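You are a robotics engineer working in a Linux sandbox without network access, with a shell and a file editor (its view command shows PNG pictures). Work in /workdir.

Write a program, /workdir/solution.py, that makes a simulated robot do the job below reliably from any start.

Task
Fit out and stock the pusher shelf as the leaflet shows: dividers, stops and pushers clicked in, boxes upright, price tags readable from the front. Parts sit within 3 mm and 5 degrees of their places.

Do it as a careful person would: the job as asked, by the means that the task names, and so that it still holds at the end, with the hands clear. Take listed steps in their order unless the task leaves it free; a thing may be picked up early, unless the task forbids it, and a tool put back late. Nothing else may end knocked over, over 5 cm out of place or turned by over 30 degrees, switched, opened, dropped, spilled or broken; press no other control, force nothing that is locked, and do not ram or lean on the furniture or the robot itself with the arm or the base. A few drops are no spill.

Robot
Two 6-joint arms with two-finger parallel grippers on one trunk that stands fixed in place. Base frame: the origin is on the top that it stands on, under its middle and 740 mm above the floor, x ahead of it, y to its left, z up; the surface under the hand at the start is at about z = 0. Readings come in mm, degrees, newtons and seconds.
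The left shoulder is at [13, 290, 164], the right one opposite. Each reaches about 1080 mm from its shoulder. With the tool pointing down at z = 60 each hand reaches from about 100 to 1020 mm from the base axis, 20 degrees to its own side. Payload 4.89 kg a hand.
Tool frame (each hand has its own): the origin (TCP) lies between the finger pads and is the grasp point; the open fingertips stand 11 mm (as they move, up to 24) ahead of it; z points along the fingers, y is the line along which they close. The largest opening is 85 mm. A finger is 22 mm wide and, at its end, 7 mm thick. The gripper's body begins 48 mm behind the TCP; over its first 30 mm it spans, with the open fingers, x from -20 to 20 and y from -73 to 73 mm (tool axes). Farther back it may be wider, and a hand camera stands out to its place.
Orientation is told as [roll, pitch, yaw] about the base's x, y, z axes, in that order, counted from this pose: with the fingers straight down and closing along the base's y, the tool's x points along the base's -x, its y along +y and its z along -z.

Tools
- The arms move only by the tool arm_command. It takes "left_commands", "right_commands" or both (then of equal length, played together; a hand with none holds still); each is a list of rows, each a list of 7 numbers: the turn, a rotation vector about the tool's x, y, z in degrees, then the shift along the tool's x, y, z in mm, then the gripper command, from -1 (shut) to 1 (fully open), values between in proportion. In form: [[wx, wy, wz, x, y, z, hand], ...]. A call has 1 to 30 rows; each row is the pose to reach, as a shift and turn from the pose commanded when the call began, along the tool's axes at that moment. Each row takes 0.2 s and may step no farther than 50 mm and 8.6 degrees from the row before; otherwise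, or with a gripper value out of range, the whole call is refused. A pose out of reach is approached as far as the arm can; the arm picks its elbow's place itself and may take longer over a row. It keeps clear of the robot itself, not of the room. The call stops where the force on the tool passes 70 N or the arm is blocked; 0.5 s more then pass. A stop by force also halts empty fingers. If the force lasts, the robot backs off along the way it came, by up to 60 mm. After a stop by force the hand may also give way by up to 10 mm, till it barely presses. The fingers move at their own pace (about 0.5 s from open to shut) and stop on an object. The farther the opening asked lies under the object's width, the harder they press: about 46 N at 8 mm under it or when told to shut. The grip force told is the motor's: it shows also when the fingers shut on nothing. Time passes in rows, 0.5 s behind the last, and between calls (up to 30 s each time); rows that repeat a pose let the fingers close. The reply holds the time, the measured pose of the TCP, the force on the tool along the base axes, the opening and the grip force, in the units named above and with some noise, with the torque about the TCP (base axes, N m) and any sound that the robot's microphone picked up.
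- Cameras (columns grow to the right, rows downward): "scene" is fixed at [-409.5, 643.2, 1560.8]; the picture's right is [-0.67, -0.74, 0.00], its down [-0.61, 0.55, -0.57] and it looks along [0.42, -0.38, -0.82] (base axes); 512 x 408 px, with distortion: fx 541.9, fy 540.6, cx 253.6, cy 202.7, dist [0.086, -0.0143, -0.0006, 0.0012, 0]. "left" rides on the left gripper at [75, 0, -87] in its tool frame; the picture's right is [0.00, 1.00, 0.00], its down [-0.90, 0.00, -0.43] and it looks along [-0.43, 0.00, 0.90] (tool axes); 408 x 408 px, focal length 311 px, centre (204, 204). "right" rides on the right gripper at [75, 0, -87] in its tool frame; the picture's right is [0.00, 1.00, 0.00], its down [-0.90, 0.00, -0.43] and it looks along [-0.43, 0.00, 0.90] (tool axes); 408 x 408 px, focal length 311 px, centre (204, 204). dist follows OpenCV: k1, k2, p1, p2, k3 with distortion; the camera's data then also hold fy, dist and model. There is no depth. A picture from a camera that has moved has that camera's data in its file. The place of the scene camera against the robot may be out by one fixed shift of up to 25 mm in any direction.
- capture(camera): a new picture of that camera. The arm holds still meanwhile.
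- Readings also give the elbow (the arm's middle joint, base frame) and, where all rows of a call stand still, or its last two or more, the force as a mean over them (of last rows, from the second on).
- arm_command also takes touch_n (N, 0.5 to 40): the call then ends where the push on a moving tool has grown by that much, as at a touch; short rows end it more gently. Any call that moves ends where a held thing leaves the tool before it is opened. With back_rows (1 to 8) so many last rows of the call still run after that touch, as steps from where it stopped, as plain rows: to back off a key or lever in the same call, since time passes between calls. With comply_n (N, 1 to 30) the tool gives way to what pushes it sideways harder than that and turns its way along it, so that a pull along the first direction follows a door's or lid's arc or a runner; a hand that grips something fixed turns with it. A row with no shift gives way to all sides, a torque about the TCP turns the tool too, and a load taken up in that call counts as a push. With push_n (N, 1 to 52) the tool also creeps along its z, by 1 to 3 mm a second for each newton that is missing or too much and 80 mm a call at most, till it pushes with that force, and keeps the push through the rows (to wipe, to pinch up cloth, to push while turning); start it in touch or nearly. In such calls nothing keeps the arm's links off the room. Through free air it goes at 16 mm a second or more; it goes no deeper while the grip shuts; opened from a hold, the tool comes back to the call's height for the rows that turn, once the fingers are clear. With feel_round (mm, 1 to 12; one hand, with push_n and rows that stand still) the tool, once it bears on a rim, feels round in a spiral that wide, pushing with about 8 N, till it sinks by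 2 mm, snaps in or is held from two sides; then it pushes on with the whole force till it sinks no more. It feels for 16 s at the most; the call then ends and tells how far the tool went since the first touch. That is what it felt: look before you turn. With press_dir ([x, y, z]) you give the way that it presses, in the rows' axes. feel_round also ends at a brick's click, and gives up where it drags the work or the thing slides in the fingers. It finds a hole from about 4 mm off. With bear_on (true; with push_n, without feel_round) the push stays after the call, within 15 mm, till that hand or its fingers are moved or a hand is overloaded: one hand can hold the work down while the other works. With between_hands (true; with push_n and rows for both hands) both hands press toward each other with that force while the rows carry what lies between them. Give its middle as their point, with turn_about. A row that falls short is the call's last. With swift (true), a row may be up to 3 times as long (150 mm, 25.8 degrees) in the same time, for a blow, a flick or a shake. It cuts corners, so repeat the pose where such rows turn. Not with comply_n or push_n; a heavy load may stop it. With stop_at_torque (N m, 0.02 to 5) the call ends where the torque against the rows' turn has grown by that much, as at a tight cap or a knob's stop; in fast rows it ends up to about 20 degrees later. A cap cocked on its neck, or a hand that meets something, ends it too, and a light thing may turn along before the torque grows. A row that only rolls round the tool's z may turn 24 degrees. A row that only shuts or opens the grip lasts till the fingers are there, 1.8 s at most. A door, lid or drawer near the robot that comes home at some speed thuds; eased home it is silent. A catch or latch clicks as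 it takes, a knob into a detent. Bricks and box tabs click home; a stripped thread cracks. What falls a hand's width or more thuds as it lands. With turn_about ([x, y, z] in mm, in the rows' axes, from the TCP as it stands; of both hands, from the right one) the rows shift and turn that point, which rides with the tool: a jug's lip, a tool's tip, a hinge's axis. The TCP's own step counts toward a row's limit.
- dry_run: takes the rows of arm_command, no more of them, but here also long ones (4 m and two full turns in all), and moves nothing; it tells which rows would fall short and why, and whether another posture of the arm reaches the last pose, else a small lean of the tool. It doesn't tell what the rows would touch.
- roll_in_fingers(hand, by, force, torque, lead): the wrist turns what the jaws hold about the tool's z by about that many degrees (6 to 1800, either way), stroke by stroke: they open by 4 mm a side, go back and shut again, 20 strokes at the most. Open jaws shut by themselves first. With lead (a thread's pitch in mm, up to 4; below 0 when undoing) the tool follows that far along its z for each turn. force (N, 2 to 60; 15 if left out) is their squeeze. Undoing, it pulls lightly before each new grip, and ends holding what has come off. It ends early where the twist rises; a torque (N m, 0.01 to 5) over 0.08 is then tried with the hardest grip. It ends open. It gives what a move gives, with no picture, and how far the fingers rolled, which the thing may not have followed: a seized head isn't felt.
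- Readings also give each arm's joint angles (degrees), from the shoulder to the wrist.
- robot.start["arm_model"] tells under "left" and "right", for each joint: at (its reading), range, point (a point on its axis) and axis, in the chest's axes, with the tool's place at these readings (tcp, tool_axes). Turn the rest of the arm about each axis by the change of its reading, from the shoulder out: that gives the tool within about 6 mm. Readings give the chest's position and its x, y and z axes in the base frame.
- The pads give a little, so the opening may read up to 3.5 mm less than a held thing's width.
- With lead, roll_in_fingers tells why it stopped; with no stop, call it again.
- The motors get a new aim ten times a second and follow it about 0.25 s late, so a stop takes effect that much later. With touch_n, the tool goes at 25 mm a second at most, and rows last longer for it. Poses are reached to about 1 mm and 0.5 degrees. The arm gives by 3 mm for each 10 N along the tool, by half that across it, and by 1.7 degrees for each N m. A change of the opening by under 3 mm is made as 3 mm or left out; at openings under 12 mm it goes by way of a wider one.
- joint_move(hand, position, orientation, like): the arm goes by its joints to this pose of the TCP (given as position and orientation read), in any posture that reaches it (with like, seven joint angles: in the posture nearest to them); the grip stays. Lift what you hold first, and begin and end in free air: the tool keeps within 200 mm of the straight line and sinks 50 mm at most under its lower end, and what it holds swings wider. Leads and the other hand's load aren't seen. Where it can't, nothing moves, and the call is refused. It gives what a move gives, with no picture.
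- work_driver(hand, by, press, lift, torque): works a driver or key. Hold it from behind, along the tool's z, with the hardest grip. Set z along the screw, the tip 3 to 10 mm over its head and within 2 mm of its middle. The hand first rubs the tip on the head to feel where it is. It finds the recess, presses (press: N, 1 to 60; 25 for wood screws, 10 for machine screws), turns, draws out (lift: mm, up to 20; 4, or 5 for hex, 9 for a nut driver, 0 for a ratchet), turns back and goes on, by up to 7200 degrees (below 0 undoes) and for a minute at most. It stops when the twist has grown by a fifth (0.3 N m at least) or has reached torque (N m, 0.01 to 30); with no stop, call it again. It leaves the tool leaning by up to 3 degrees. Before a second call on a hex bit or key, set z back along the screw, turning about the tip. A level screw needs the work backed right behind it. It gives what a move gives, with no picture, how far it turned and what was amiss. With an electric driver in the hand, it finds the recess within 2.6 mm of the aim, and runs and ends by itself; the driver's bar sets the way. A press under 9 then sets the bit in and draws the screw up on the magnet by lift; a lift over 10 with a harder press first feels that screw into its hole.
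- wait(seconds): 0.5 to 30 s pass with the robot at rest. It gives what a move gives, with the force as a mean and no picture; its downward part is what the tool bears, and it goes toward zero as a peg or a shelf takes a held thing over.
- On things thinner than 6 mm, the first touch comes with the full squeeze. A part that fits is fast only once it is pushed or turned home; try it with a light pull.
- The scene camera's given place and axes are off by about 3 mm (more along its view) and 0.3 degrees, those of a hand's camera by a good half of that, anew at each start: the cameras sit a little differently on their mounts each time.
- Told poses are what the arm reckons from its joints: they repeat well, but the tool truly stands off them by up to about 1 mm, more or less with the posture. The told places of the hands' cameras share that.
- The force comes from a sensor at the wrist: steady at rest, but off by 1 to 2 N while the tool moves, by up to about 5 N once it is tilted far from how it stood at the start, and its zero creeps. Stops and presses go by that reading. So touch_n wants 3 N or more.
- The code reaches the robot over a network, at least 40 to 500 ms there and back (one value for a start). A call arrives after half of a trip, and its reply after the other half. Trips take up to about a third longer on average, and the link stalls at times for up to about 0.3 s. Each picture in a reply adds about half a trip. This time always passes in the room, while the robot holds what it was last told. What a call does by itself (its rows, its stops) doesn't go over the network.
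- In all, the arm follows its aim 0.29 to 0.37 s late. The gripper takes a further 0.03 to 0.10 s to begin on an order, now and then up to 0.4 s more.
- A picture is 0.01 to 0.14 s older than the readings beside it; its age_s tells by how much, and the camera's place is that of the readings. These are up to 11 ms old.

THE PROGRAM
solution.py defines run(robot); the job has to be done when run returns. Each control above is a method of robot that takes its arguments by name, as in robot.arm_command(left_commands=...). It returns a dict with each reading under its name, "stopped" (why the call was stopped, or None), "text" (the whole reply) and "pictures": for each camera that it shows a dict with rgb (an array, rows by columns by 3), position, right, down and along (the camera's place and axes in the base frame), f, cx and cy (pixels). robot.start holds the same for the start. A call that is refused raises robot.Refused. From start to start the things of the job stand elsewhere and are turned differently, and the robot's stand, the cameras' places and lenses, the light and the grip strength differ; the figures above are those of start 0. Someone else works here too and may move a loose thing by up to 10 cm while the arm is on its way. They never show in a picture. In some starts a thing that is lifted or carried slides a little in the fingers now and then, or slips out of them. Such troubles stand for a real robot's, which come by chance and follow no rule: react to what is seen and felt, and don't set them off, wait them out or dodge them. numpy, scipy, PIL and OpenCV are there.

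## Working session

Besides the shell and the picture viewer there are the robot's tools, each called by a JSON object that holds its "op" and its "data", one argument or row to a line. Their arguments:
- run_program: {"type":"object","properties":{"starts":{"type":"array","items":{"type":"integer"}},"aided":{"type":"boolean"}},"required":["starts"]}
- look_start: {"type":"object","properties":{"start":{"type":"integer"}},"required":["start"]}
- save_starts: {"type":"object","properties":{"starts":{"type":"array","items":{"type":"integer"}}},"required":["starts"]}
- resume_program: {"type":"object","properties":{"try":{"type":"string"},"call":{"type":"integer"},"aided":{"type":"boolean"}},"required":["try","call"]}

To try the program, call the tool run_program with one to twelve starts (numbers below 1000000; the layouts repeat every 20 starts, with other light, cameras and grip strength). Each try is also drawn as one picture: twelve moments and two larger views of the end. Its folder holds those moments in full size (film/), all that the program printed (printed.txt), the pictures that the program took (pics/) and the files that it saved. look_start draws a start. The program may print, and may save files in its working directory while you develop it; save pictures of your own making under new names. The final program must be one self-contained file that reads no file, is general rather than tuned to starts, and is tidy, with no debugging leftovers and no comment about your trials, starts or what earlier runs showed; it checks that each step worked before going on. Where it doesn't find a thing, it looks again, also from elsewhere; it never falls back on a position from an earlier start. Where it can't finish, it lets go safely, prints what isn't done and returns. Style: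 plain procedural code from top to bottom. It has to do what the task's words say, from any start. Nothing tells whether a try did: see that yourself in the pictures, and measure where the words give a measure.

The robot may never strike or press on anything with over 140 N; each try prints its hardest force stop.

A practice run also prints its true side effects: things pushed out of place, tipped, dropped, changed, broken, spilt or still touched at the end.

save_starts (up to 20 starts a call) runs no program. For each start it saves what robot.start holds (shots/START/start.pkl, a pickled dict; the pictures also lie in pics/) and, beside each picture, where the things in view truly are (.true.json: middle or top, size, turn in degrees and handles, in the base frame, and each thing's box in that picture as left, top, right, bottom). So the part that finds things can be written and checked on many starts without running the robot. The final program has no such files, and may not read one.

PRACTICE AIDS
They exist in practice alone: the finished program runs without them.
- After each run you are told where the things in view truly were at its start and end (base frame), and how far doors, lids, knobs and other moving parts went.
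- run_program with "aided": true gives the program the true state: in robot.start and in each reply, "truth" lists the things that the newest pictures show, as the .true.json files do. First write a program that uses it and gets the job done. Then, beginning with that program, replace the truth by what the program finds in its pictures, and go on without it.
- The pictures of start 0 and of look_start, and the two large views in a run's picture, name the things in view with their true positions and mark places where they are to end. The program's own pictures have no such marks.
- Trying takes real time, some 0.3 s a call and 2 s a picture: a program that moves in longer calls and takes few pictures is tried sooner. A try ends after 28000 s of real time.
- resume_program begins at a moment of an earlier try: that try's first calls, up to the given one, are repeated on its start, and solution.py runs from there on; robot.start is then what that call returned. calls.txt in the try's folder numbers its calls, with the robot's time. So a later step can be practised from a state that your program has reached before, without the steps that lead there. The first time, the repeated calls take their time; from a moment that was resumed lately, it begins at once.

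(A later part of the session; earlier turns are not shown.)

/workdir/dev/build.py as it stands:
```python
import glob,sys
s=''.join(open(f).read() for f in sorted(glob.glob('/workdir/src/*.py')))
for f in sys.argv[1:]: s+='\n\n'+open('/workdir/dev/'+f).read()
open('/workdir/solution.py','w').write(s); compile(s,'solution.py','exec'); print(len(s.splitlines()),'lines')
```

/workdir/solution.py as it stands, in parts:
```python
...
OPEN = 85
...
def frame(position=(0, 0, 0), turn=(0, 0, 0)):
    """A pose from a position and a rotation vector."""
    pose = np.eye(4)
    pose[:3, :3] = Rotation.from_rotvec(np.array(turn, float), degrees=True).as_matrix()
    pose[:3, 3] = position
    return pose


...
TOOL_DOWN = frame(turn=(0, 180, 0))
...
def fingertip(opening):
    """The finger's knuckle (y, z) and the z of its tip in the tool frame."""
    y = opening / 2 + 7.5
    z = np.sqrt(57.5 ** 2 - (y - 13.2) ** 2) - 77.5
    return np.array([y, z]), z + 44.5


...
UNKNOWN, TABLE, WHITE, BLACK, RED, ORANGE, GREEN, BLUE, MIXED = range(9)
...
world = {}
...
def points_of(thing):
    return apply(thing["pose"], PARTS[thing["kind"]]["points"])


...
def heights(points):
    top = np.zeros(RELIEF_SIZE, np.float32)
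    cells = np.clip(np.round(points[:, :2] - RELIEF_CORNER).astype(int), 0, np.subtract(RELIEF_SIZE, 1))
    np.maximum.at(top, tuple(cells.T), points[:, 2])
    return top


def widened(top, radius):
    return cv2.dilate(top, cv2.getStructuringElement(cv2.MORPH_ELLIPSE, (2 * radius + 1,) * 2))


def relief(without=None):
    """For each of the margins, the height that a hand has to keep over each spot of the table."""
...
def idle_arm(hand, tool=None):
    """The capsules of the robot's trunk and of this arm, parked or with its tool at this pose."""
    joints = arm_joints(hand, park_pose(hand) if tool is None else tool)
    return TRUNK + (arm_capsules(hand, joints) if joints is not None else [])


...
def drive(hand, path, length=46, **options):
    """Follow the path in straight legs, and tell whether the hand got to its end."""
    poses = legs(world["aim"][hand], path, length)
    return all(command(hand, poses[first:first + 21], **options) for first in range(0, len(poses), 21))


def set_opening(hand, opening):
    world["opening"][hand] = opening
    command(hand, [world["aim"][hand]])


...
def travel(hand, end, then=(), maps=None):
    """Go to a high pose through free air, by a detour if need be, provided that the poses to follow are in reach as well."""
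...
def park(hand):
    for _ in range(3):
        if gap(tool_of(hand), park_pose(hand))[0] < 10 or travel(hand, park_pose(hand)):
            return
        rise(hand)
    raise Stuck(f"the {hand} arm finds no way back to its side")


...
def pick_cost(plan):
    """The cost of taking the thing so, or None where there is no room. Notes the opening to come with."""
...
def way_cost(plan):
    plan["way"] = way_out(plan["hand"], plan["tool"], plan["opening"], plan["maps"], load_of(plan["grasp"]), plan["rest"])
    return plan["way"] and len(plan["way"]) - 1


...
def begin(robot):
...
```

```bash
cd /workdir; for r in 016_start13 016_start3 017_start3; do echo == $r; head -c 0 runs/$r/log.txt; n=$(grep -n " crack" runs/$r/moves.txt | cut -d: -f1 | head -3); for k in $n; do sed -n "$((k-3)),$((k+1))p" runs/$r/moves.txt | cut -c1-260; echo; done; done; ls dev; 
```

```text
== 016_start13
356 310.2 right 1 [-0.05, -0.05, 0.15, -0.05, 0.07, 11.68, -0.44] {} -> [306.6, -199.0, 79.0] [0.0, 0.2, 81.3] F [-0.8, 0.0, 3.2] T [-0.01, 0.11, 0.03] o 28.8 24.1 None 
357 311.4 right 1 [-0.0, 0.0, 0.0, 0.0, -0.0, 0.0, -0.11] {} -> [306.7, -199.1, 78.9] [0.1, -0.3, 80.8] F [0.1, 0.6, 0.6] T [-0.09, 0.03, 0.02] o 37.6 0.1 None 
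358 capture 
359 312.8 right 1 [0.0, 0.0, 0.0, 0.0, 0.0, 0.0, -0.53] {} -> [306.7, -199.1, 79.2] [0.1, -0.3, 80.8] F [0.1, 0.6, 1.3] T [-0.08, 0.05, 0.02] o 26.4 32.4 crack 
360 313.8 right 1 [0.07, 0.2, -0.11, -0.16, -0.24, -11.7, -0.53] {} -> [307.1, -199.1, 89.9] [-0.1, 0.2, 81.3] F [0.8, 0.2, -0.9] T [-0.03, 0.14, -0.01] o 26.4 32.4 None 

== 016_start3
67 56.2 right 1 [0.0, 0.05, 0.0, -0.12, 0.21, 11.78, -0.44] {} -> [315.6, -325.5, 79.1] [-0.2, 0.1, 85.1] F [-1.0, -0.4, 2.1] T [0.13, 0.06, 0.03] o 27.7 27.3 None 
68 57.3 right 1 [0.0, 0.0, -0.0, 0.0, 0.0, -0.0, -0.11] {} -> [316.3, -326.3, 78.4] [-0.2, 0.1, 85.1] F [-0.7, -0.2, -0.5] T [0.03, -0.09, 0.01] o 37.8 0.1 None 
69 capture 
70 59.1 right 1 [0.0, 0.0, 0.0, 0.0, 0.0, 0.0, -0.53] {} -> [316.4, -326.3, 78.5] [-0.1, 0.1, 85.1] F [-0.3, -0.5, 0.8] T [0.05, -0.04, 0.03] o 25.0 32.7 crack 
71 60.0 right 1 [-0.13, -0.09, 0.09, -0.12, 0.21, -12.16, -0.53] {} -> [316.0, -326.1, 90.5] [-0.2, 0.1, 85.1] F [0.0, -0.2, -1.1] T [0.02, 0.0, -0.01] o 25.0 32.9 None 

139 110.4 right 1 [-0.05, -0.2, -0.2, 0.1, 0.08, 12.13, -0.44] {} -> [487.2, -286.0, 79.0] [-0.1, -0.3, 99.1] F [0.3, -0.1, -0.8] T [0.02, 0.04, 0.01] o 27.7 26.0 None 
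140 111.5 right 1 [-0.0, 0.0, -0.0, 0.0, -0.0, 0.0, -0.11] {} -> [487.2, -286.0, 78.9] [-0.1, -0.3, 99.1] F [0.3, 0.0, -0.2] T [0.0, 0.04, 0.01] o 38.2 0.0 None 
141 capture 
142 113.3 right 1 [-0.0, -0.0, -0.0, 0.0, 0.0, 0.0, -0.53] {} -> [487.1, -286.0, 79.2] [-0.1, -0.4, 99.1] F [-0.2, -0.1, 0.0] T [0.03, -0.02, 0.02] o 24.6 32.5 crack 
143 114.2 right 1 [-0.09, 0.31, 0.09, -0.08, 0.11, -11.7, -0.53] {} -> [487.0, -285.8, 90.3] [-0.1, 0.4, 99.1] F [-0.1, 0.2, -0.9] T [-0.04, -0.01, -0.01] o 24.6 32.7 None 

355 276.8 right 1 [-0.0, -0.05, 0.0, -0.16, -0.06, 11.88, -0.44] {} -> [307.3, -252.3, 79.0] [-0.1, 0.1, 93.0] F [-0.2, -0.1, 0.3] T [0.01, -0.06, 0.01] o 28.5 32.7 None 
356 277.9 right 1 [-0.0, 0.0, -0.0, 0.0, -0.0, -0.0, -0.11] {} -> [306.5, -251.5, 79.0] [0.3, -0.3, 93.0] F [-0.2, -0.1, -0.6] T [0.0, -0.03, 0.02] o 37.8 0.0 None 
357 capture 
358 279.7 right 1 [0.0, 0.0, 0.0, 0.0, 0.0, 0.0, -0.53] {} -> [307.5, -252.2, 79.2] [0.3, -0.3, 93.0] F [-0.6, 0.1, -0.1] T [0.01, -0.03, 0.02] o 26.1 46.3 crack 
359 280.6 right 1 [0.21, 0.21, 0.0, -0.06, 0.2, -11.67, -0.53] {} -> [307.0, -251.8, 90.4] [-0.1, 0.1, 93.0] F [-0.8, 0.2, -1.4] T [-0.02, -0.1, 0.01] o 26.1 46.4 None 

== 017_start3
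11 15.0 right 1 [0.0, 0.0, -0.0, 0.0, 0.0, 0.0, 0.27] {} -> [315.6, -325.6, 98.7] [0.1, -0.2, -5.3] F [0.2, -0.4, 0.4] T [0.04, 0.0, 0.01] o 55.8 6.0 None 
12 16.1 right 1 [-0.0, -0.0, 0.0, -0.0, 0.0, 0.0, 0.51] {} -> [315.6, -325.6, 98.7] [0.1, -0.2, -5.3] F [0.2, -0.7, 0.0] T [0.09, 0.03, 0.0] o 64.4 0.1 None 
13 17.2 right 1 [0.0, 0.0, 0.0, 0.0, 0.0, 0.0, 0.35] {} -> [315.6, -325.6, 98.6] [0.1, -0.2, -5.3] F [0.1, -0.4, 0.2] T [0.05, 0.02, 0.0] o 57.3 0.0 None 
14 19.0 right 1 [-0.0, -0.0, -0.0, 0.0, 0.0, 0.0, 0.27] {} -> [315.5, -325.5, 98.7] [0.1, -0.2, -5.3] F [-0.2, -0.7, 0.0] T [0.11, -0.02, -0.01] o 53.4 0.1 crack stopped in row 1 (right hand): the held thing left the tool; the commanded pose is now the measure
15 20.1 right 1 [-0.0, -0.0, 0.0, -0.0, 0.0, 0.0, 0.51] {} -> [315.5, -325.5, 98.7] [0.1, -0.2, -5.3] F [0.3, 0.1, 0.1] T [-0.03, 0.04, 0.0] o 64.7 0.1 None 

all8.sh
base0.py
build.py
ed.py
fit0.py
k0.py
lg.py
lib.py
m0.py
pk.py
pl.py
sh.py
slides.py
ss.py
sv.py
t1.py
t10.py
t11.py
t12.py
t13.py
t14.py
t15.py
t16.py
t17.py
t18.py
t19.py
t2.py
t20.py
t21.py
t22.py
t23.py
t24.py
t3.py
t30.py
t31.py
t32.py
t33.py
t34.py
t35.py
t36.py
t4.py
t40.py
t5.py
t6.py
t7.py
t8.py
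t9.py
x_box.py
x_drop.py
x_leaf.py
x_log.py
x_probe.py
x_probe2.py
x_profile.py
x_survey.py
```

```bash
cd /workdir; cat dev/x_box.py; ls runs | grep -E "^01[678]"; for r in runs/017_*; do echo == $r; head -c 2500 $r/printed.txt; done
```

```text
def _run(robot):
    begin(robot)
    T=robot.start['truth']; T=T['things'] if isinstance(T,dict) else T
    boxes=[e for e in T if e['name'].endswith(' box')]
    things=[{'kind':'box','colour':RED,'placed':False,'pose':frame((*e['centre'][:2],0),(0,0,e['yaw']+90))} for e in boxes]
    world['leaflet']=frame((640,0,0)); world['shelf']=frame((323,0,28)); world['things']=things
    park('left')
    def size(t):
        r=robot.capture(camera='right'); T=r['truth']; T=T['things'] if isinstance(T,dict) else T
        return min(T,key=lambda e:norm(np.array(e['centre'])-middle_of(t)))
    for k,t in enumerate(things):
        maps,own=relief(t),[widened(heights(points_of(t)),1)]
        ok=None
        for w,tip in ((56,79),(56,55),(30,55)):
            for roll in (0,180):
                g={'kind':'box','width':w,'grip':frame((0,0,tip+fingertip(w)[1]),(0,0,roll+(90 if w==30 else 0)))@TOOL_DOWN}
                p={'hand':'right','tool':t['pose']@g['grip'],'grasp':g,'maps':maps,'own':own,'rest':idle_arm('left')}
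                if not ok and pick_cost(p) is not None and way_cost(p)==0 and travel('right',p['way'][-1],[p['tool']]): ok=(p,w,tip)
        if not ok: continue
        p,w,tip=ok; set_opening('right',w+12); drive('right',[p['tool']]); e=size(t); _log('BOX',w,tip,{a:b for a,b in e.items() if a not in('box',)})
        out=[]
        for start,under,n in ((12,1,9),(7,1,6),(12,1.5,6),(12,2.5,6)):
            out.append(f'|{start},{under}:')
            for _ in range(n):
                set_opening('right',w+start); set_opening('right',w-under); r=world['reply']
                out.append(f"{r['right_opening']%10:.1f}/{r['right_finger_force']:.0f}{'!' if r['stopped'] else ''}{r.get('heard') or ''}")
                if r['stopped']: break
            else: continue
            break
        set_opening('right',w+8); _log('RES',w,tip,*out)
        drive('right',p['way']); world['opening']['right']=OPEN
016_start13
016_start3
017_start13
017_start19
017_start3
018_start19
018_start3
== runs/017_start13
== runs/017_start19
== runs/017_start3
```

```bash
cd /workdir; for r in runs/017_*; do echo == $r; grep -v "capture\|dry_run" $r/moves.txt | awk '{ for(i=1;i<=NF;i++) if($i=="o") {printf "%s:%s/%s%s ", $1, $(i+1), $(i+2), ($(i+3)!="None"?"!"$(i+3):""); if ($(i+4)=="stopped") printf "(STOP) "} } END{print ""}' | cut -c1-3000; done
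```

```text
== runs/017_start13
1:85.2/0.0 2:85.2/0.0 4:85.2/0.1 5:85.2/0.0 7:85.2/0.1 8:64.0/0.0 9:64.0/0.1 11:58.0/0.1 12:55.6/6.0 13:64.0/0.1 14:57.2/0.1 15:55.6/6.0 16:64.0/0.1 17:57.2/0.1 18:55.6/5.5 19:64.4/0.0 20:57.2/0.1 21:55.6/6.0 22:64.0/0.2 23:57.2/0.1 24:55.6/5.6 25:64.0/0.1 26:57.2/0.1 27:55.6/5.2 28:64.0/0.0 29:57.2/0.1 30:55.6/6.0 31:64.4/0.2 32:57.2/0.1 33:55.6/6.3 34:64.4/0.1 35:57.2/0.1 36:55.6/5.8 37:64.0/0.1 38:57.2/0.0 39:55.6/5.9 40:64.4/0.0 41:59.2/0.0 42:55.6/5.7 43:64.4/0.0 44:59.2/0.0 45:55.6/6.2 46:64.4/0.0 47:59.2/0.1 48:55.6/6.1 49:64.4/0.0 50:59.2/0.1 51:55.6/5.2 52:64.4/0.1 53:59.2/0.0 54:55.6/6.2 55:64.4/0.0 56:59.2/0.1 57:55.6/5.9 58:64.0/0.0 59:59.2/0.0 60:55.6/5.9 61:64.4/0.0 62:59.2/0.0 63:55.6/6.1 64:64.0/0.0 65:68.0/0.1 66:55.2/10.0 67:64.0/0.1 68:68.0/0.1 69:55.6/7.3 70:64.0/0.0 71:68.0/0.1 72:55.6/6.4 73:64.0/0.0 74:68.0/0.0 75:55.2/10.2 76:64.0/0.1 77:68.0/0.1 78:55.6/6.8 79:64.0/0.0 80:68.0/0.1 81:55.6/6.1 82:64.0/0.1 83:68.0/0.0 84:55.2/10.5 85:64.0/0.0 86:68.0/0.1 87:55.6/7.4 88:64.0/0.0 89:68.0/0.1 90:55.6/6.5 91:64.0/0.1 92:68.0/0.0 93:55.2/10.1 94:64.0/0.1 95:64.0/0.1 97:84.8/0.0 98:64.0/0.0 99:64.0/0.0 101:58.0/0.0 102:55.6/7.5 103:64.0/0.2 104:58.0/0.2 105:55.6/6.0 106:64.0/0.0 107:58.0/0.0 108:55.6/5.9 109:64.0/0.1 110:57.2/0.0 111:55.6/5.8 112:64.0/0.1 113:57.2/0.1 114:55.6/6.3 115:64.0/0.1 116:57.2/0.0 117:55.6/5.7 118:64.0/0.2 119:57.2/0.0 120:55.6/6.0 121:64.0/0.0 122:57.2/0.1 123:55.6/6.1 124:64.0/0.1 125:57.2/0.1 126:55.6/6.0 127:64.0/0.0 128:57.2/0.1 129:55.6/5.8 130:64.0/0.1 131:59.2/0.1 132:55.6/6.0 133:64.0/0.1 134:59.2/0.0 135:55.6/5.8 136:64.0/0.1 137:59.2/0.0 138:55.6/5.7 139:64.0/0.1 140:59.2/0.2 141:55.6/5.5 142:64.0/0.0 143:59.2/0.1 144:55.6/5.6 145:64.0/0.1 146:59.2/0.0 147:55.6/5.9 148:64.0/0.1 149:59.2/0.1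 150:55.6/6.2 151:64.0/0.1 152:59.2/0.0 153:55.6/5.4 154:64.0/0.0 155:68.0/0.0 156:55.2/9.7 157:64.0/0.1 158:68.0/0.0 159:55.6/7.1 160:64.0/0.2 161:68.0/0.0 162:55.6/6.1 163:64.0/0.1 164:68.0/0.1 165:55.2/8.8 166:64.0/0.0 167:68.0/0.1 168:55.6/7.2 169:64.0/0.2 170:68.0/0.0 171:55.2/8.3 172:64.8/0.1 173:68.0/0.0 174:55.6/6.9 175:64.0/0.1 176:68.0/0.1 177:55.2/9.7 178:64.8/0.0 179:68.0/0.0 180:55.6/7.6 181:64.0/0.1 182:68.0/0.1 183:55.6/6.1 184:64.0/0.0 185:64.0/0.0 187:85.2/0.1 188:64.0/0.2 189:64.0/0.1 191:58.0/0.1 192:55.6/5.8 193:64.0/0.1 194:57.2/0.1 195:55.6/5.9 196:64.0/0.0 197:57.2/0.0 198:55.6/6.3 199:64.0/0.0 200:57.2/0.0 201:55.6/6.2 202:64.0/0.1 203:57.2/0.1 204:55.6/5.7 205:64.0/0.1 206:57.2/0.1 207:55.6/6.2 208:64.0/0.0 209:57.2/0.0 210:55.6/5.8 211:64.4/0.0 212:57.2/0.0 213:55.6/6.1 214:64.0/0.1 215:57.2/0.1 216:55.6/5.7 217:64.0/0.1 218:57.2/0.0 219:55.6/6.0 220:64.0/0.0 221:59.2/0.2 222:55.6/6.0 223:64.4/0.1 224:59.2/0.0 225:55.6/6.0 226:64.0/0.0 227:59.2/0.0 228:55.6/5.7 229:64.4/0.0 230:59.2/0.0 231:55.6/5.4 232:64.4/0.1 233:59.2/0.0 234:55.6/5.8 235:64.4/0.1 236:59.2/0.1 237:55.6/5.8 238:64.4/0.0 239:59.2/0.1 240:55.6/5.8 241:64.4/0.0 242:59.2/0.0 243:55.6/6.2 244:64.4/0.2 245:68.4/0.2 246:
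== runs/017_start19
1:85.1/0.0 2:85.1/0.0 4:85.1/0.0 6:85.1/0.0 7:64.0/0.1 8:64.0/0.0 10:58.0/0.0 11:55.7/5.3 12:64.4/0.1 13:57.2/0.1 14:55.3/5.6 15:64.0/0.0 16:58.0/0.1 17:55.3/4.8 18:64.0/0.1 19:58.0/0.1 20:55.3/5.3 21:64.0/0.0 22:58.0/0.1 23:55.3/4.7 24:64.0/0.1 25:58.0/0.0 26:55.3/4.4 27:64.0/0.1 28:58.0/0.1 29:55.3/4.4 30:64.0/0.2 31:58.0/0.1 32:55.3/4.0 33:64.0/0.0 34:58.0/0.1 35:55.3/4.5 36:64.0/0.1 37:58.0/0.2 38:55.3/4.9 39:64.0/0.1 40:59.3/0.0 41:55.3/4.8 42:64.0/0.1 43:59.3/0.0 44:55.3/4.9 45:64.0/0.0 46:59.3/0.1 47:55.3/4.6 48:64.0/0.0 49:59.3/0.0 50:55.3/4.7 51:64.0/0.0 52:59.3/0.1 53:55.3/4.6 54:64.0/0.1 55:59.3/0.0 56:55.3/5.1 57:64.0/0.1 58:59.3/0.2 59:55.3/4.7 60:64.0/0.1 61:59.3/0.0 62:55.3/4.6 63:64.0/0.1 64:68.0/0.0 65:55.3/9.8 66:64.4/0.0 67:68.4/0.0 68:55.3/6.5 69:64.0/0.1 70:68.0/0.1 71:55.3/6.4 72:64.8/0.0 73:68.0/0.1 74:55.3/10.5 75:64.4/0.0 76:68.4/0.2 77:55.3/6.2 78:64.0/0.0 79:68.0/0.0 80:55.3/6.4 81:64.8/0.1 82:68.0/0.0 83:54.7/10.8 84:64.4/0.1 85:68.4/0.0 86:55.3/6.4 87:64.0/0.1 88:68.0/0.1 89:54.7/10.0 90:64.4/0.0 91:68.4/0.0 92:55.3/6.1 93:64.0/0.1 94:64.0/0.0 96:84.7/0.0 97:64.0/0.0 98:64.0/0.2 100:58.0/0.0 101:55.7/6.2 102:64.4/0.1 103:57.2/0.0 104:54.3/2.5 (STOP) 105:64.4/0.0 106:64.4/0.1 108:85.1/0.1 109:64.4/0.0 110:64.4/0.0 112:57.2/0.0 113:55.7/6.7 114:64.0/0.1 115:58.0/0.1 116:55.7/5.5 117:64.4/0.0 118:57.2/0.0 119:54.0/0.0 (STOP) 120:64.0/0.1 121:64.0/0.0 123:85.1/0.1 124:64.0/0.0 125:64.0/0.0 127:58.0/0.1 128:55.7/5.4 129:64.4/0.1 130:57.2/0.1 131:55.3/5.5 132:64.0/0.0 133:58.0/0.0 134:55.3/4.9 135:64.0/0.0 136:58.0/0.0 137:55.3/4.9 138:64.0/0.0 139:58.0/0.1 140:55.3/4.8 141:64.0/0.0 142:58.0/0.1 143:55.3/4.7 144:64.0/0.0 145:58.0/0.1 146:55.3/5.1 147:64.0/0.0 148:58.0/0.0 149:55.3/5.0 150:64.0/0.0 151:58.0/0.1 152:55.3/4.7 153:64.0/0.1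 154:58.0/0.1 155:55.3/4.7 156:64.0/0.1 157:58.7/0.0 158:55.3/4.8 159:64.0/0.2 160:58.7/0.1 161:55.3/4.2 162:64.0/0.1 163:58.7/0.2 164:55.3/4.7 165:64.0/0.1 166:58.7/0.0 167:55.3/4.7 168:64.0/0.0 169:58.7/0.0 170:55.3/5.1 171:64.0/0.0 172:58.7/0.1 173:55.3/4.5 174:64.0/0.1 175:58.7/0.0 176:55.3/4.7 177:64.0/0.1 178:58.7/0.1 179:55.3/4.6 180:64.0/0.0 181:68.0/0.1 182:54.7/9.7 183:64.4/0.0 184:68.4/0.0 185:55.3/6.2 186:64.0/0.1 187:67.6/0.1 188:55.3/6.8 189:64.8/0.1 190:68.0/0.0 191:55.3/6.9 192:64.8/0.1 193:67.6/0.0 194:55.3/6.6 195:64.8/0.1 196:68.0/0.0 197:55.3/6.4 198:64.8/0.0 199:67.6/0.0 200:55.3/6.7 201:64.8/0.1 202:67.6/0.0 203:55.3/6.3 204:64.8/0.0 205:68.0/0.0 206:55.3/7.1 207:64.8/0.1 208:68.0/0.1 209:55.3/7.1 210:64.8/0.1 211:64.8/0.1 213:85.1/0.0 214:64.4/0.1 215:64.4/0.1 217:57.2/0.0 218:55.3/4.8 219:63.6/0.0 220:57.6/0.0 221:55.3/5.4 222:63.6/0.1 223:57.6/0.0 224:55.3/4.1 225:63.6/0.1 226:57.6/0.0 227:55.3/4.5 228:63.6/0.0 229:57.6/0.1 230:55.3/4.7 231:63.6/0.2 232:57.6/0.0 233:55.3/4.6 234:63.6/0.1 235:57.6/0.1 236:55.3/4.9 237:63.6/0.0 238:57.6/0.1 239:55.3/5.1 240:63.6/0.1 241:57.6/0.1 242:55.3/4.7 243:63.6/0.1 244:57.6/0.1 245:55.3/4.6 246:63.6/0.0 247:58.7/0.0 248:55.3/4.7 24
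== runs/017_start3
1:85.0/0.0 2:85.0/0.0 4:85.0/0.0 6:85.0/0.0 7:64.0/0.0 8:64.0/0.0 10:58.1/0.1 11:55.8/6.0 12:64.4/0.1 13:57.3/0.0 14:53.4/0.1!crack (STOP) 15:64.7/0.1 16:64.7/0.0 18:85.0/0.1 19:64.4/0.1 20:64.4/0.1 22:57.3/0.0 23:53.4/0.1 (STOP) 24:64.7/0.2 25:64.7/0.1 27:85.0/0.1 28:64.4/0.1 29:64.4/0.0 31:57.3/0.1 32:53.8/0.1 (STOP) 33:64.0/0.0 34:64.0/0.0 36:84.6/0.0 37:64.0/0.1 38:64.0/0.0 40:58.1/0.1 41:55.8/6.7 42:64.0/0.1 43:57.3/0.0 44:56.2/0.1 45:64.0/0.1 46:58.1/0.1 47:53.8/0.0 48:64.0/0.0 49:58.1/0.0 50:53.8/0.0 51:64.0/0.1 52:58.1/0.0 53:53.8/0.0 54:64.0/0.1 55:58.1/0.0 56:53.8/0.1 57:64.0/0.1 58:58.1/0.1 59:53.8/0.0 60:64.0/0.0 61:58.1/0.0 62:53.8/0.1 63:64.0/0.0 64:58.1/0.1 65:53.8/0.1 66:64.0/0.1 67:58.1/0.0 68:53.8/0.1 69:64.0/0.1 70:59.3/0.0 71:53.8/0.0 72:64.0/0.0 73:59.3/0.0 74:53.8/0.1 75:64.0/0.2 76:59.3/0.1 77:53.8/0.1 78:64.0/0.0 79:59.3/0.0 80:53.8/0.0 81:64.0/0.1 82:59.3/0.0 83:53.8/0.0 84:64.0/0.0 85:59.3/0.1 86:53.8/0.2 87:64.0/0.0 88:59.3/0.2 89:53.8/0.0 90:64.0/0.1 91:59.3/0.0 92:53.8/0.0 93:64.0/0.1 94:67.9/0.1 95:53.8/0.1 96:64.0/0.1 97:67.9/0.1 98:53.8/0.0 99:64.0/0.1 100:67.9/0.0 101:53.8/0.0 102:64.0/0.0 103:67.9/0.1 104:53.8/0.1 105:64.0/0.0 106:67.9/0.0 107:53.8/0.0 108:64.0/0.1 109:67.9/0.0 110:53.8/0.1 111:64.0/0.0 112:67.9/0.1 113:53.8/0.1 114:64.0/0.2 115:67.9/0.0 116:53.8/0.0 117:64.0/0.0 118:67.9/0.1 119:53.8/0.1 120:64.0/0.1 121:67.9/0.0 122:53.8/0.0 123:64.0/0.1 124:64.0/0.1 126:85.0/0.1 127:37.8/0.0 128:37.8/0.0 130:32.0/0.1 131:29.6/7.8 132:38.2/0.0 133:31.2/0.0 134:29.6/7.2 135:38.2/0.0 136:31.2/0.0 137:29.6/8.1 138:38.2/0.1 139:31.2/0.0 140:29.6/7.6 141:38.2/0.1 142:31.2/0.1 143:29.6/7.9 144:38.2/0.0 145:31.2/0.1 146:29.6/11.4 147:37.8/0.1 148:32.0/0.0 149:29.6/7.5 150:38.2/0.1 151:31.2/0.1 152:29.6/8.2 153:38.2/0.0 154:31.2/0.0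 155:29.6/8.2 156:38.2/0.0 157:31.2/0.1 158:29.6/7.6 159:38.2/0.0 160:33.1/0.1 161:29.6/7.7 162:38.2/0.1 163:33.1/0.1 164:29.6/7.4 165:38.2/0.0 166:33.1/0.1 167:29.6/7.4 168:38.2/0.1 169:33.1/0.0 170:28.5/0.2 (STOP) 171:38.2/0.1 172:38.2/0.0 174:85.0/0.1 175:64.4/0.0 176:64.4/0.2 178:57.3/0.1 179:53.4/0.1 (STOP) 180:63.6/0.0 181:63.6/0.1 
```

```bash
cd /workdir; for r in runs/018_* runs/017_* ; do echo == $r; grep "RES" $r/log.txt | cut -c1-600; done; grep -m1 BOX runs/018_start3/log.txt; for r in runs/016_*; do echo == $r; grep -v "BOX\|heard\|stopped" $r/log.txt | cut -c1-400 | head -20; done
```

```text
== runs/018_start19
[90s c64] RES 56 79 |12,1: 6.0/3 6.0/1 5.7/4 6.0/1 5.7/3 6.0/1 5.7/4 6.0/1 5.7/3 |7,1: 6.0/1 5.7/3 6.0/1 5.7/3 6.0/2 5.7/3 |12,1.5: 5.7/4 5.7/5 5.7/4 5.7/4 5.7/5 5.7/5 |12,2.5: 5.7/8 5.3/11 5.3/12 5.3/12 5.3/10 5.3/11
[118s c85] RES 56 79 |12,1: 6.0/2 5.7/4 6.0/2 5.7/4 6.0/1 5.7/3 5.3/0!
[134s c96] RES 56 79 |12,1: 6.0/2 6.8/0!
[218s c157] RES 56 79 |12,1: 5.7/3 6.0/1 5.7/4 6.0/2 5.7/4 6.0/2 5.7/3 6.0/1 5.7/4 |7,1: 6.0/1 5.7/4 6.0/1 5.7/4 6.0/1 5.7/3 |12,1.5: 5.7/4 5.7/5 5.7/5 5.7/5 5.7/4 5.7/5 |12,2.5: 5.7/9 5.3/12 5.3/11 5.3/12 5.3/10 5.3/12
[253s c182] RES 56 79 |12,1: 6.0/2 5.7/4 6.0/1 5.7/4 6.0/1 5.7/4 6.0/1 5.7/4 5.3/1!
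[270s c195] RES 56 79 |12,1: 6.0/2 5.7/3 5.7/0!
== runs/018_start3
[74s c64] RES 56 79 |12,1: 5.8/3 6.2/2 5.8/4 6.2/1 5.8/4 6.2/2 5.8/4 6.2/2 5.8/4 |7,1: 6.2/2 5.8/5 6.2/2 5.8/4 6.2/1 5.8/4 |12,1.5: 5.8/6 5.8/5 5.8/6 5.8/6 5.8/6 5.8/6 |12,2.5: 5.4/10 5.4/13 5.4/12 5.8/8 5.4/13 5.4/13
[140s c125] RES 56 79 |12,1: 6.2/2 6.2/1 5.8/4 6.2/1 5.8/4 6.2/2 5.8/4 6.2/2 5.8/4 |7,1: 6.2/2 5.8/4 6.2/2 5.8/4 6.2/2 5.8/4 |12,1.5: 5.8/5 5.8/6 5.8/6 5.8/5 5.8/5 5.8/6 |12,2.5: 5.4/10 5.0/22 5.4/9 5.4/13 5.8/8 5.4/14
[182s c164] RES 56 79 |12,1: 6.2/2 5.8/4 6.2/2 5.8/4 6.2/2 5.8/4 6.2/1 5.8/4 6.2/2 |7,1: 5.8/4 6.2/2 5.8/4 6.2/2 5.8/4 6.2/2 |12,1.5: 6.9/0!
[251s c225] RES 56 79 |12,1: 6.2/3 5.8/4 6.2/1 5.8/4 6.2/2 5.8/4 6.2/2 5.8/4 6.2/2 |7,1: 5.8/4 6.2/2 5.8/4 6.2/2 5.8/4 6.2/2 |12,1.5: 5.8/4 5.8/5 5.8/5 5.8/6 5.8/5 5.8/5 |12,2.5: 5.4/10 5.4/13 5.8/8 5.4/12 5.4/13 5.4/13
[295s c264] RES 30 55 |12,1: 0.0/3 9.6/5 0.0/1 9.6/4 0.0/2 9.6/4 0.0/1 9.6/4 0.0/1 |7,1: 9.6/4 0.0/1 9.6/4 0.0/2 9.6/5 0.0/2 |12,1.5: 8.1/0!
[366s c325] RES 56 79 |12,1: 6.2/2 6.2/1 5.8/4 6.2/1 5.8/4 6.2/2 5.8/4 6.2/1 5.8/4 |7,1: 6.2/2 5.8/4 6.2/1 5.8/4 6.2/2 5.8/4 |12,1.5: 5.8/5 5.8/6 5.8/6 5.8/5 5.8/6 5.8/5 |12,2.5: 5.4/10 5.4/14 5.8/8 5.4/13 5.8/8 5.4/12
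== runs/017_start13
[116s c94] RES 56 79 |1.5: 5.6/6 5.6/6 5.6/6 5.6/6 5.6/6 5.6/5 5.6/6 5.6/6 5.6/6 5.6/6 |3: 5.6/6 5.6/6 5.6/6 5.6/5 5.6/6 5.6/6 5.6/6 5.6/6 |12: 5.2/10 5.6/7 5.6/6 5.2/10 5.6/7 5.6/6 5.2/10 5.6/7 5.6/6 5.2/10
[228s c184] RES 56 79 |1.5: 5.6/8 5.6/6 5.6/6 5.6/6 5.6/6 5.6/6 5.6/6 5.6/6 5.6/6 5.6/6 |3: 5.6/6 5.6/6 5.6/6 5.6/6 5.6/6 5.6/6 5.6/6 5.6/5 |12: 5.2/10 5.6/7 5.6/6 5.2/9 5.6/7 5.2/8 5.6/7 5.2/10 5.6/8 5.6/6
[334s c274] RES 56 79 |1.5: 5.6/6 5.6/6 5.6/6 5.6/6 5.6/6 5.6/6 5.6/6 5.6/6 5.6/6 5.6/6 |3: 5.6/6 5.6/6 5.6/6 5.6/5 5.6/6 5.6/6 5.6/6 5.6/6 |12: 5.2/10 5.6/8 5.6/6 5.2/10 5.6/7 5.6/7 5.2/10 5.6/7 5.6/7 5.2/10
[444s c364] RES 56 79 |1.5: 5.6/5 5.6/5 5.6/6 5.6/6 5.6/5 5.6/5 5.6/5 5.6/6 5.6/6 5.6/6 |3: 5.6/7 5.6/6 5.6/5 5.6/7 5.6/6 5.6/6 5.6/6 5.6/6 |12: 5.2/10 5.6/7 5.6/6 5.2/10 5.6/8 5.6/6 5.2/10 5.6/8 5.6/7 5.2/10
[556s c455] RES 56 79 |1.5: 5.6/5 5.6/6 5.6/5 5.6/6 5.6/6 5.6/6 5.6/6 5.6/6 5.6/6 5.6/6 |3: 5.6/6 5.6/6 5.6/6 5.6/6 5.6/6 5.6/6 5.6/6 5.6/6 |12: 5.2/10 5.6/7 5.6/6 5.2/10 5.6/7 5.6/6 5.2/10 5.6/7 5.6/6 5.2/9
[665s c545] RES 56 79 |1.5: 5.6/5 5.6/6 5.6/6 5.6/5 5.6/6 5.6/6 5.6/6 5.6/6 5.6/6 5.6/6 |3: 5.6/5 5.6/5 5.6/6 5.6/6 5.6/6 5.6/6 5.6/6 5.6/6 |12: 5.2/10 5.6/7 5.6/6 5.2/10 5.6/7 5.6/6 5.2/9 5.6/8 5.6/6 5.6/8
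== runs/017_start19
[137s c93] RES 56 79 |1.5: 5.7/5 5.3/6 5.3/5 5.3/5 5.3/5 5.3/4 5.3/4 5.3/4 5.3/4 5.3/5 |3: 5.3/5 5.3/5 5.3/5 5.3/5 5.3/5 5.3/5 5.3/5 5.3/5 |12: 5.3/10 5.3/6 5.3/6 5.3/10 5.3/6 5.3/6 4.7/11 5.3/6 4.7/10 5.3/6
[153s c105] RES 56 79 |1.5: 5.7/6 4.3/2!
[176s c120] RES 56 79 |1.5: 5.7/7 5.7/6 4.0/0!
[308s c210] RES 56 79 |1.5: 5.7/5 5.3/6 5.3/5 5.3/5 5.3/5 5.3/5 5.3/5 5.3/5 5.3/5 5.3/5 |3: 5.3/5 5.3/4 5.3/5 5.3/5 5.3/5 5.3/4 5.3/5 5.3/5 |12: 4.7/10 5.3/6 5.3/7 5.3/7 5.3/7 5.3/6 5.3/7 5.3/6 5.3/7 5.3/7
[397s c273] RES 56 79 |1.5: 5.3/5 5.3/5 5.3/4 5.3/4 5.3/5 5.3/5 5.3/5 5.3/5 5.3/5 5.3/5 |3: 5.3/5 5.3/4 5.3/5 5.3/5 5.3/4 5.3/5 5.3/4 5.3/5 |12: 4.7/6!
[414s c285] RES 56 79 |1.5: 5.3/6 6.0/0!
== runs/017_start3
[20s c15] RES 56 79 |1.5: 5.8/6 3.4/0!
[30s c24] RES 56 79 |1.5: 3.4/0!
[40s c33] RES 56 79 |1.5: 3.8/0!
[140s c123] RES 56 79 |1.5: 5.8/7 6.2/0 3.8/0 3.8/0 3.8/0 3.8/0 3.8/0 3.8/0 3.8/0 3.8/0 |3: 3.8/0 3.8/0 3.8/0 3.8/0 3.8/0 3.8/0 3.8/0 3.8/0 |12: 3.8/0 3.8/0 3.8/0 3.8/0 3.8/0 3.8/0 3.8/0 3.8/0 3.8/0 3.8/0
[201s c171] RES 30 55 |1.5: 9.6/8 9.6/7 9.6/8 9.6/8 9.6/8 9.6/11 9.6/8 9.6/8 9.6/8 9.6/8 |3: 9.6/8 9.6/7 9.6/7 8.5/0!
[215s c180] RES 56 79 |1.5: 3.4/0!
[13s c9] BOX 56 79 {'name': 'mini zip bag box', 'centre': [316.0, -326.0, 45.0], 'size': [56.0, 30.0, 90.0], 'yaw': -95.0, 'tilt': 0, 'foot_top_z': [0.0, 90.0]}
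== runs/016_start13
[20s c16]    0.5 (56.0, 0.1, False) (56.0, 0.0) z 45.0 [56.0, 30.0, 90.0]
[25s c22]    1 (56.0, 3.1, False) (56.0, 2.2) z 57.0 [56.0, 30.0, 90.0]
[30s c28]    1.5 (55.6, 3.4, False) (55.6, 4.4) z 57.0 [56.0, 30.0, 90.0]
[35s c34]    2 (55.6, 4.8, False) (55.6, 5.1) z 56.0 [56.0, 30.0, 90.0]
[39s c40]    2.5 (55.2, 9.3, False) (55.2, 8.5) z 55.0 [56.0, 30.0, 90.0]
[44s c46]    2.5 (55.6, 7.0, False) (55.6, 7.1) z 57.0 [56.0, 30.0, 90.0]
[48s c52]    2.5 (55.6, 6.6, False) (55.6, 6.6) z 56.0 [56.0, 30.0, 90.0]
[53s c58]    3 (55.2, 10.1, False) (55.2, 9.7) z 57.0 [56.0, 30.0, 90.0]
[58s c64]    4 (55.2, 15.0, False) (55.2, 14.9) z 56.0 [56.0, 30.0, 90.0]
[63s c70]    6 (54.8, 23.7, False) (54.8, 22.9) z 57.0 [56.0, 30.0, 90.0]
[68s c76]    10 (52.0, 30.7, False) (52.0, 30.1) z 57.0 [56.0, 30.0, 90.0]
[82s c88]    0.5 (30.0, 0.9, False) (30.0, 0.1) z 57.0 [56.0, 30.0, 90.0]
[87s c94]    1 (29.6, 3.5, False) (29.6, 3.3) z 57.0 [56.0, 30.0, 90.0]
[92s c100]    1.5 (29.6, 5.5, False) (29.6, 4.9) z 57.0 [56.0, 30.0, 90.0]
[97s c106]    2 (29.6, 6.6, False) (29.6, 7.5) z 56.0 [56.0, 30.0, 90.0]
[102s c112]    2.5 (29.6, 9.7, False) (29.6, 10.4) z 58.0 [56.0, 30.0, 90.0]
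[106s c118]    2.5 (29.6, 7.3, False) (29.6, 6.9) z 57.0 [56.0, 30.0, 90.0]
[111s c124]    2.5 (29.6, 10.4, False) (29.6, 10.2) z 56.0 [56.0, 30.0, 90.0]
[116s c130]    3 (29.6, 10.9, False) (29.6, 11.7) z 57.0 [56.0, 30.0, 90.0]
[120s c136]    4 (29.2, 16.2, False) (29.2, 15.5) z 57.0 [56.0, 30.0, 90.0]
== runs/016_start3
[18s c15]    0.5 (30.0, 0.7, False) (30.0, 0.0) z 49.0 [56.0, 30.0, 90.0]
[22s c21]    1 (29.6, 3.3, False) (29.6, 3.7) z 56.0 [56.0, 30.0, 90.0]
[26s c27]    1.5 (29.6, 5.2, False) (29.6, 5.1) z 57.0 [56.0, 30.0, 90.0]
[31s c33]    2 (29.6, 8.1, False) (29.6, 8.5) z 56.0 [56.0, 30.0, 90.0]
[35s c39]    2.5 (29.6, 10.1, False) (29.6, 10.1) z 56.0 [56.0, 30.0, 90.0]
[40s c45]    2.5 (29.6, 14.3, False) (29.6, 13.7) z 57.0 [56.0, 30.0, 90.0]
[44s c51]    2.5 (29.6, 14.1, False) (29.6, 13.5) z 57.0 [56.0, 30.0, 90.0]
[48s c57]    3 (29.6, 15.6, False) (29.6, 15.9) z 57.0 [56.0, 30.0, 90.0]
[52s c63]    4 (29.2, 21.6, False) (29.2, 21.4) z 56.0 [56.0, 30.0, 90.0]
[57s c69]    6 (27.7, 26.7, False) (27.7, 27.0) z 56.0 [56.0, 30.0, 90.0]
[62s c75]    10 (25.0, 32.7, False) (25.0, 32.9) z 57.0 [56.0, 30.0, 90.0]
[72s c87]    0.5 (30.0, 1.7, False) (30.0, 1.9) z 57.0 [56.0, 30.0, 90.0]
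[76s c93]    1 (30.0, 3.7, False) (30.0, 4.1) z 57.0 [56.0, 30.0, 90.0]
[81s c99]    1.5 (29.6, 4.6, False) (29.6, 5.4) z 57.0 [56.0, 30.0, 90.0]
[86s c105]    2 (29.6, 7.5, False) (29.6, 8.2) z 57.0 [56.0, 30.0, 90.0]
[90s c111]    2.5 (29.6, 10.8, False) (29.6, 10.6) z 57.0 [56.0, 30.0, 90.0]
[94s c117]    2.5 (29.6, 13.8, False) (29.6, 14.1) z 57.0 [56.0, 30.0, 90.0]
[98s c123]    2.5 (29.6, 13.6, False) (29.6, 13.2) z 56.0 [56.0, 30.0, 90.0]
[102s c129]    3 (29.6, 16.2, False) (29.6, 15.7) z 56.0 [56.0, 30.0, 90.0]
[106s c135]    4 (29.2, 21.4, False) (29.2, 21.5) z 56.0 [56.0, 30.0, 90.0]
```

```bash
cd /workdir; cat > dev/x_box2.py <<'E'
def _run(robot):
    begin(robot)
    T=robot.start['truth']; T=T['things'] if isinstance(T,dict) else T
    boxes=[e for e in T if e['name'].endswith(' box')]
    things=[{'kind':'box','colour':RED,'place':None,'pose':frame((*e['centre'][:2],0),(0,0,e['yaw']+90))} for e in boxes]
    world['leaflet']=frame((640,0,0)); world['shelf']=frame((323,0,28)); world['things']=things
    park('left'); rng=np.random.default_rng(int(time.time()*1000)%100000)
    out=open('res.txt','w')
    for k,t in enumerate(things):
        maps,own=relief(t),[widened(heights(points_of(t)),1)]
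        ok=None
        for w,tip in ((56,56),(56,79),(30,56)):
            for roll in (0,180):
                g={'kind':'box','width':w,'grip':frame((0,0,tip+fingertip(w)[1]),(0,0,roll+(90 if w==30 else 0)))@TOOL_DOWN}
                p={'hand':'right','tool':t['pose']@g['grip'],'grasp':g,'maps':maps,'own':own,'rest':idle_arm('left')}
                if not ok and pick_cost(p) is not None and p['opening']>w+10 and way_cost(p)==0 and travel('right',p['way'][-1],[p['tool']]): ok=(p,w,tip)
        if not ok: continue
        p,w,tip=ok; set_opening('right',w+12); drive('right',[p['tool']])
        for n in range(50):
            sq=rng.choice([2.5,3.5]); tilt=rng.choice([0,8])*rng.choice([-1,1]); yaw=rng.choice([0,1])
            pose=p['tool']@frame((0,rng.uniform(-.7,.7),0),(0,0,yaw*2*(-1)**n+rng.uniform(-.4,.4)))@frame(turn=(0,tilt,0))
            set_opening('right',w+12); drive('right',[pose]); set_opening('right',w-sq); r=world['reply']
            bad=bool(r['stopped']) or r['right_finger_force']<3.2 or r['right_opening']<w-1.6 or bool(r.get('heard'))
            print(k,n,w,tip,sq,abs(tilt),yaw,r['right_opening'],r['right_finger_force'],int(bad),r.get('heard'),int(bool(r['stopped'])),file=out,flush=True)
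            if bad: break
        set_opening('right',w+10); drive('right',[p['tool']]); drive('right',p['way']); world['opening']['right']=OPEN
E
python3 dev/build.py x_log.py x_box2.py; tail -5 solution.py | cut -c1-100; cp -r src data/src_026
```

```text
2004 lines
            set_opening('right',w+12); drive('right',[pose]); set_opening('right',w-sq); r=world['re
            bad=bool(r['stopped']) or r['right_finger_force']<3.2 or r['right_opening']<w-1.6 or boo
            print(k,n,w,tip,sq,abs(tilt),yaw,r['right_opening'],r['right_finger_force'],int(bad),r.g
            if bad: break
        set_opening('right',w+10); drive('right',[p['tool']]); drive('right',p['way']); world['openi
```

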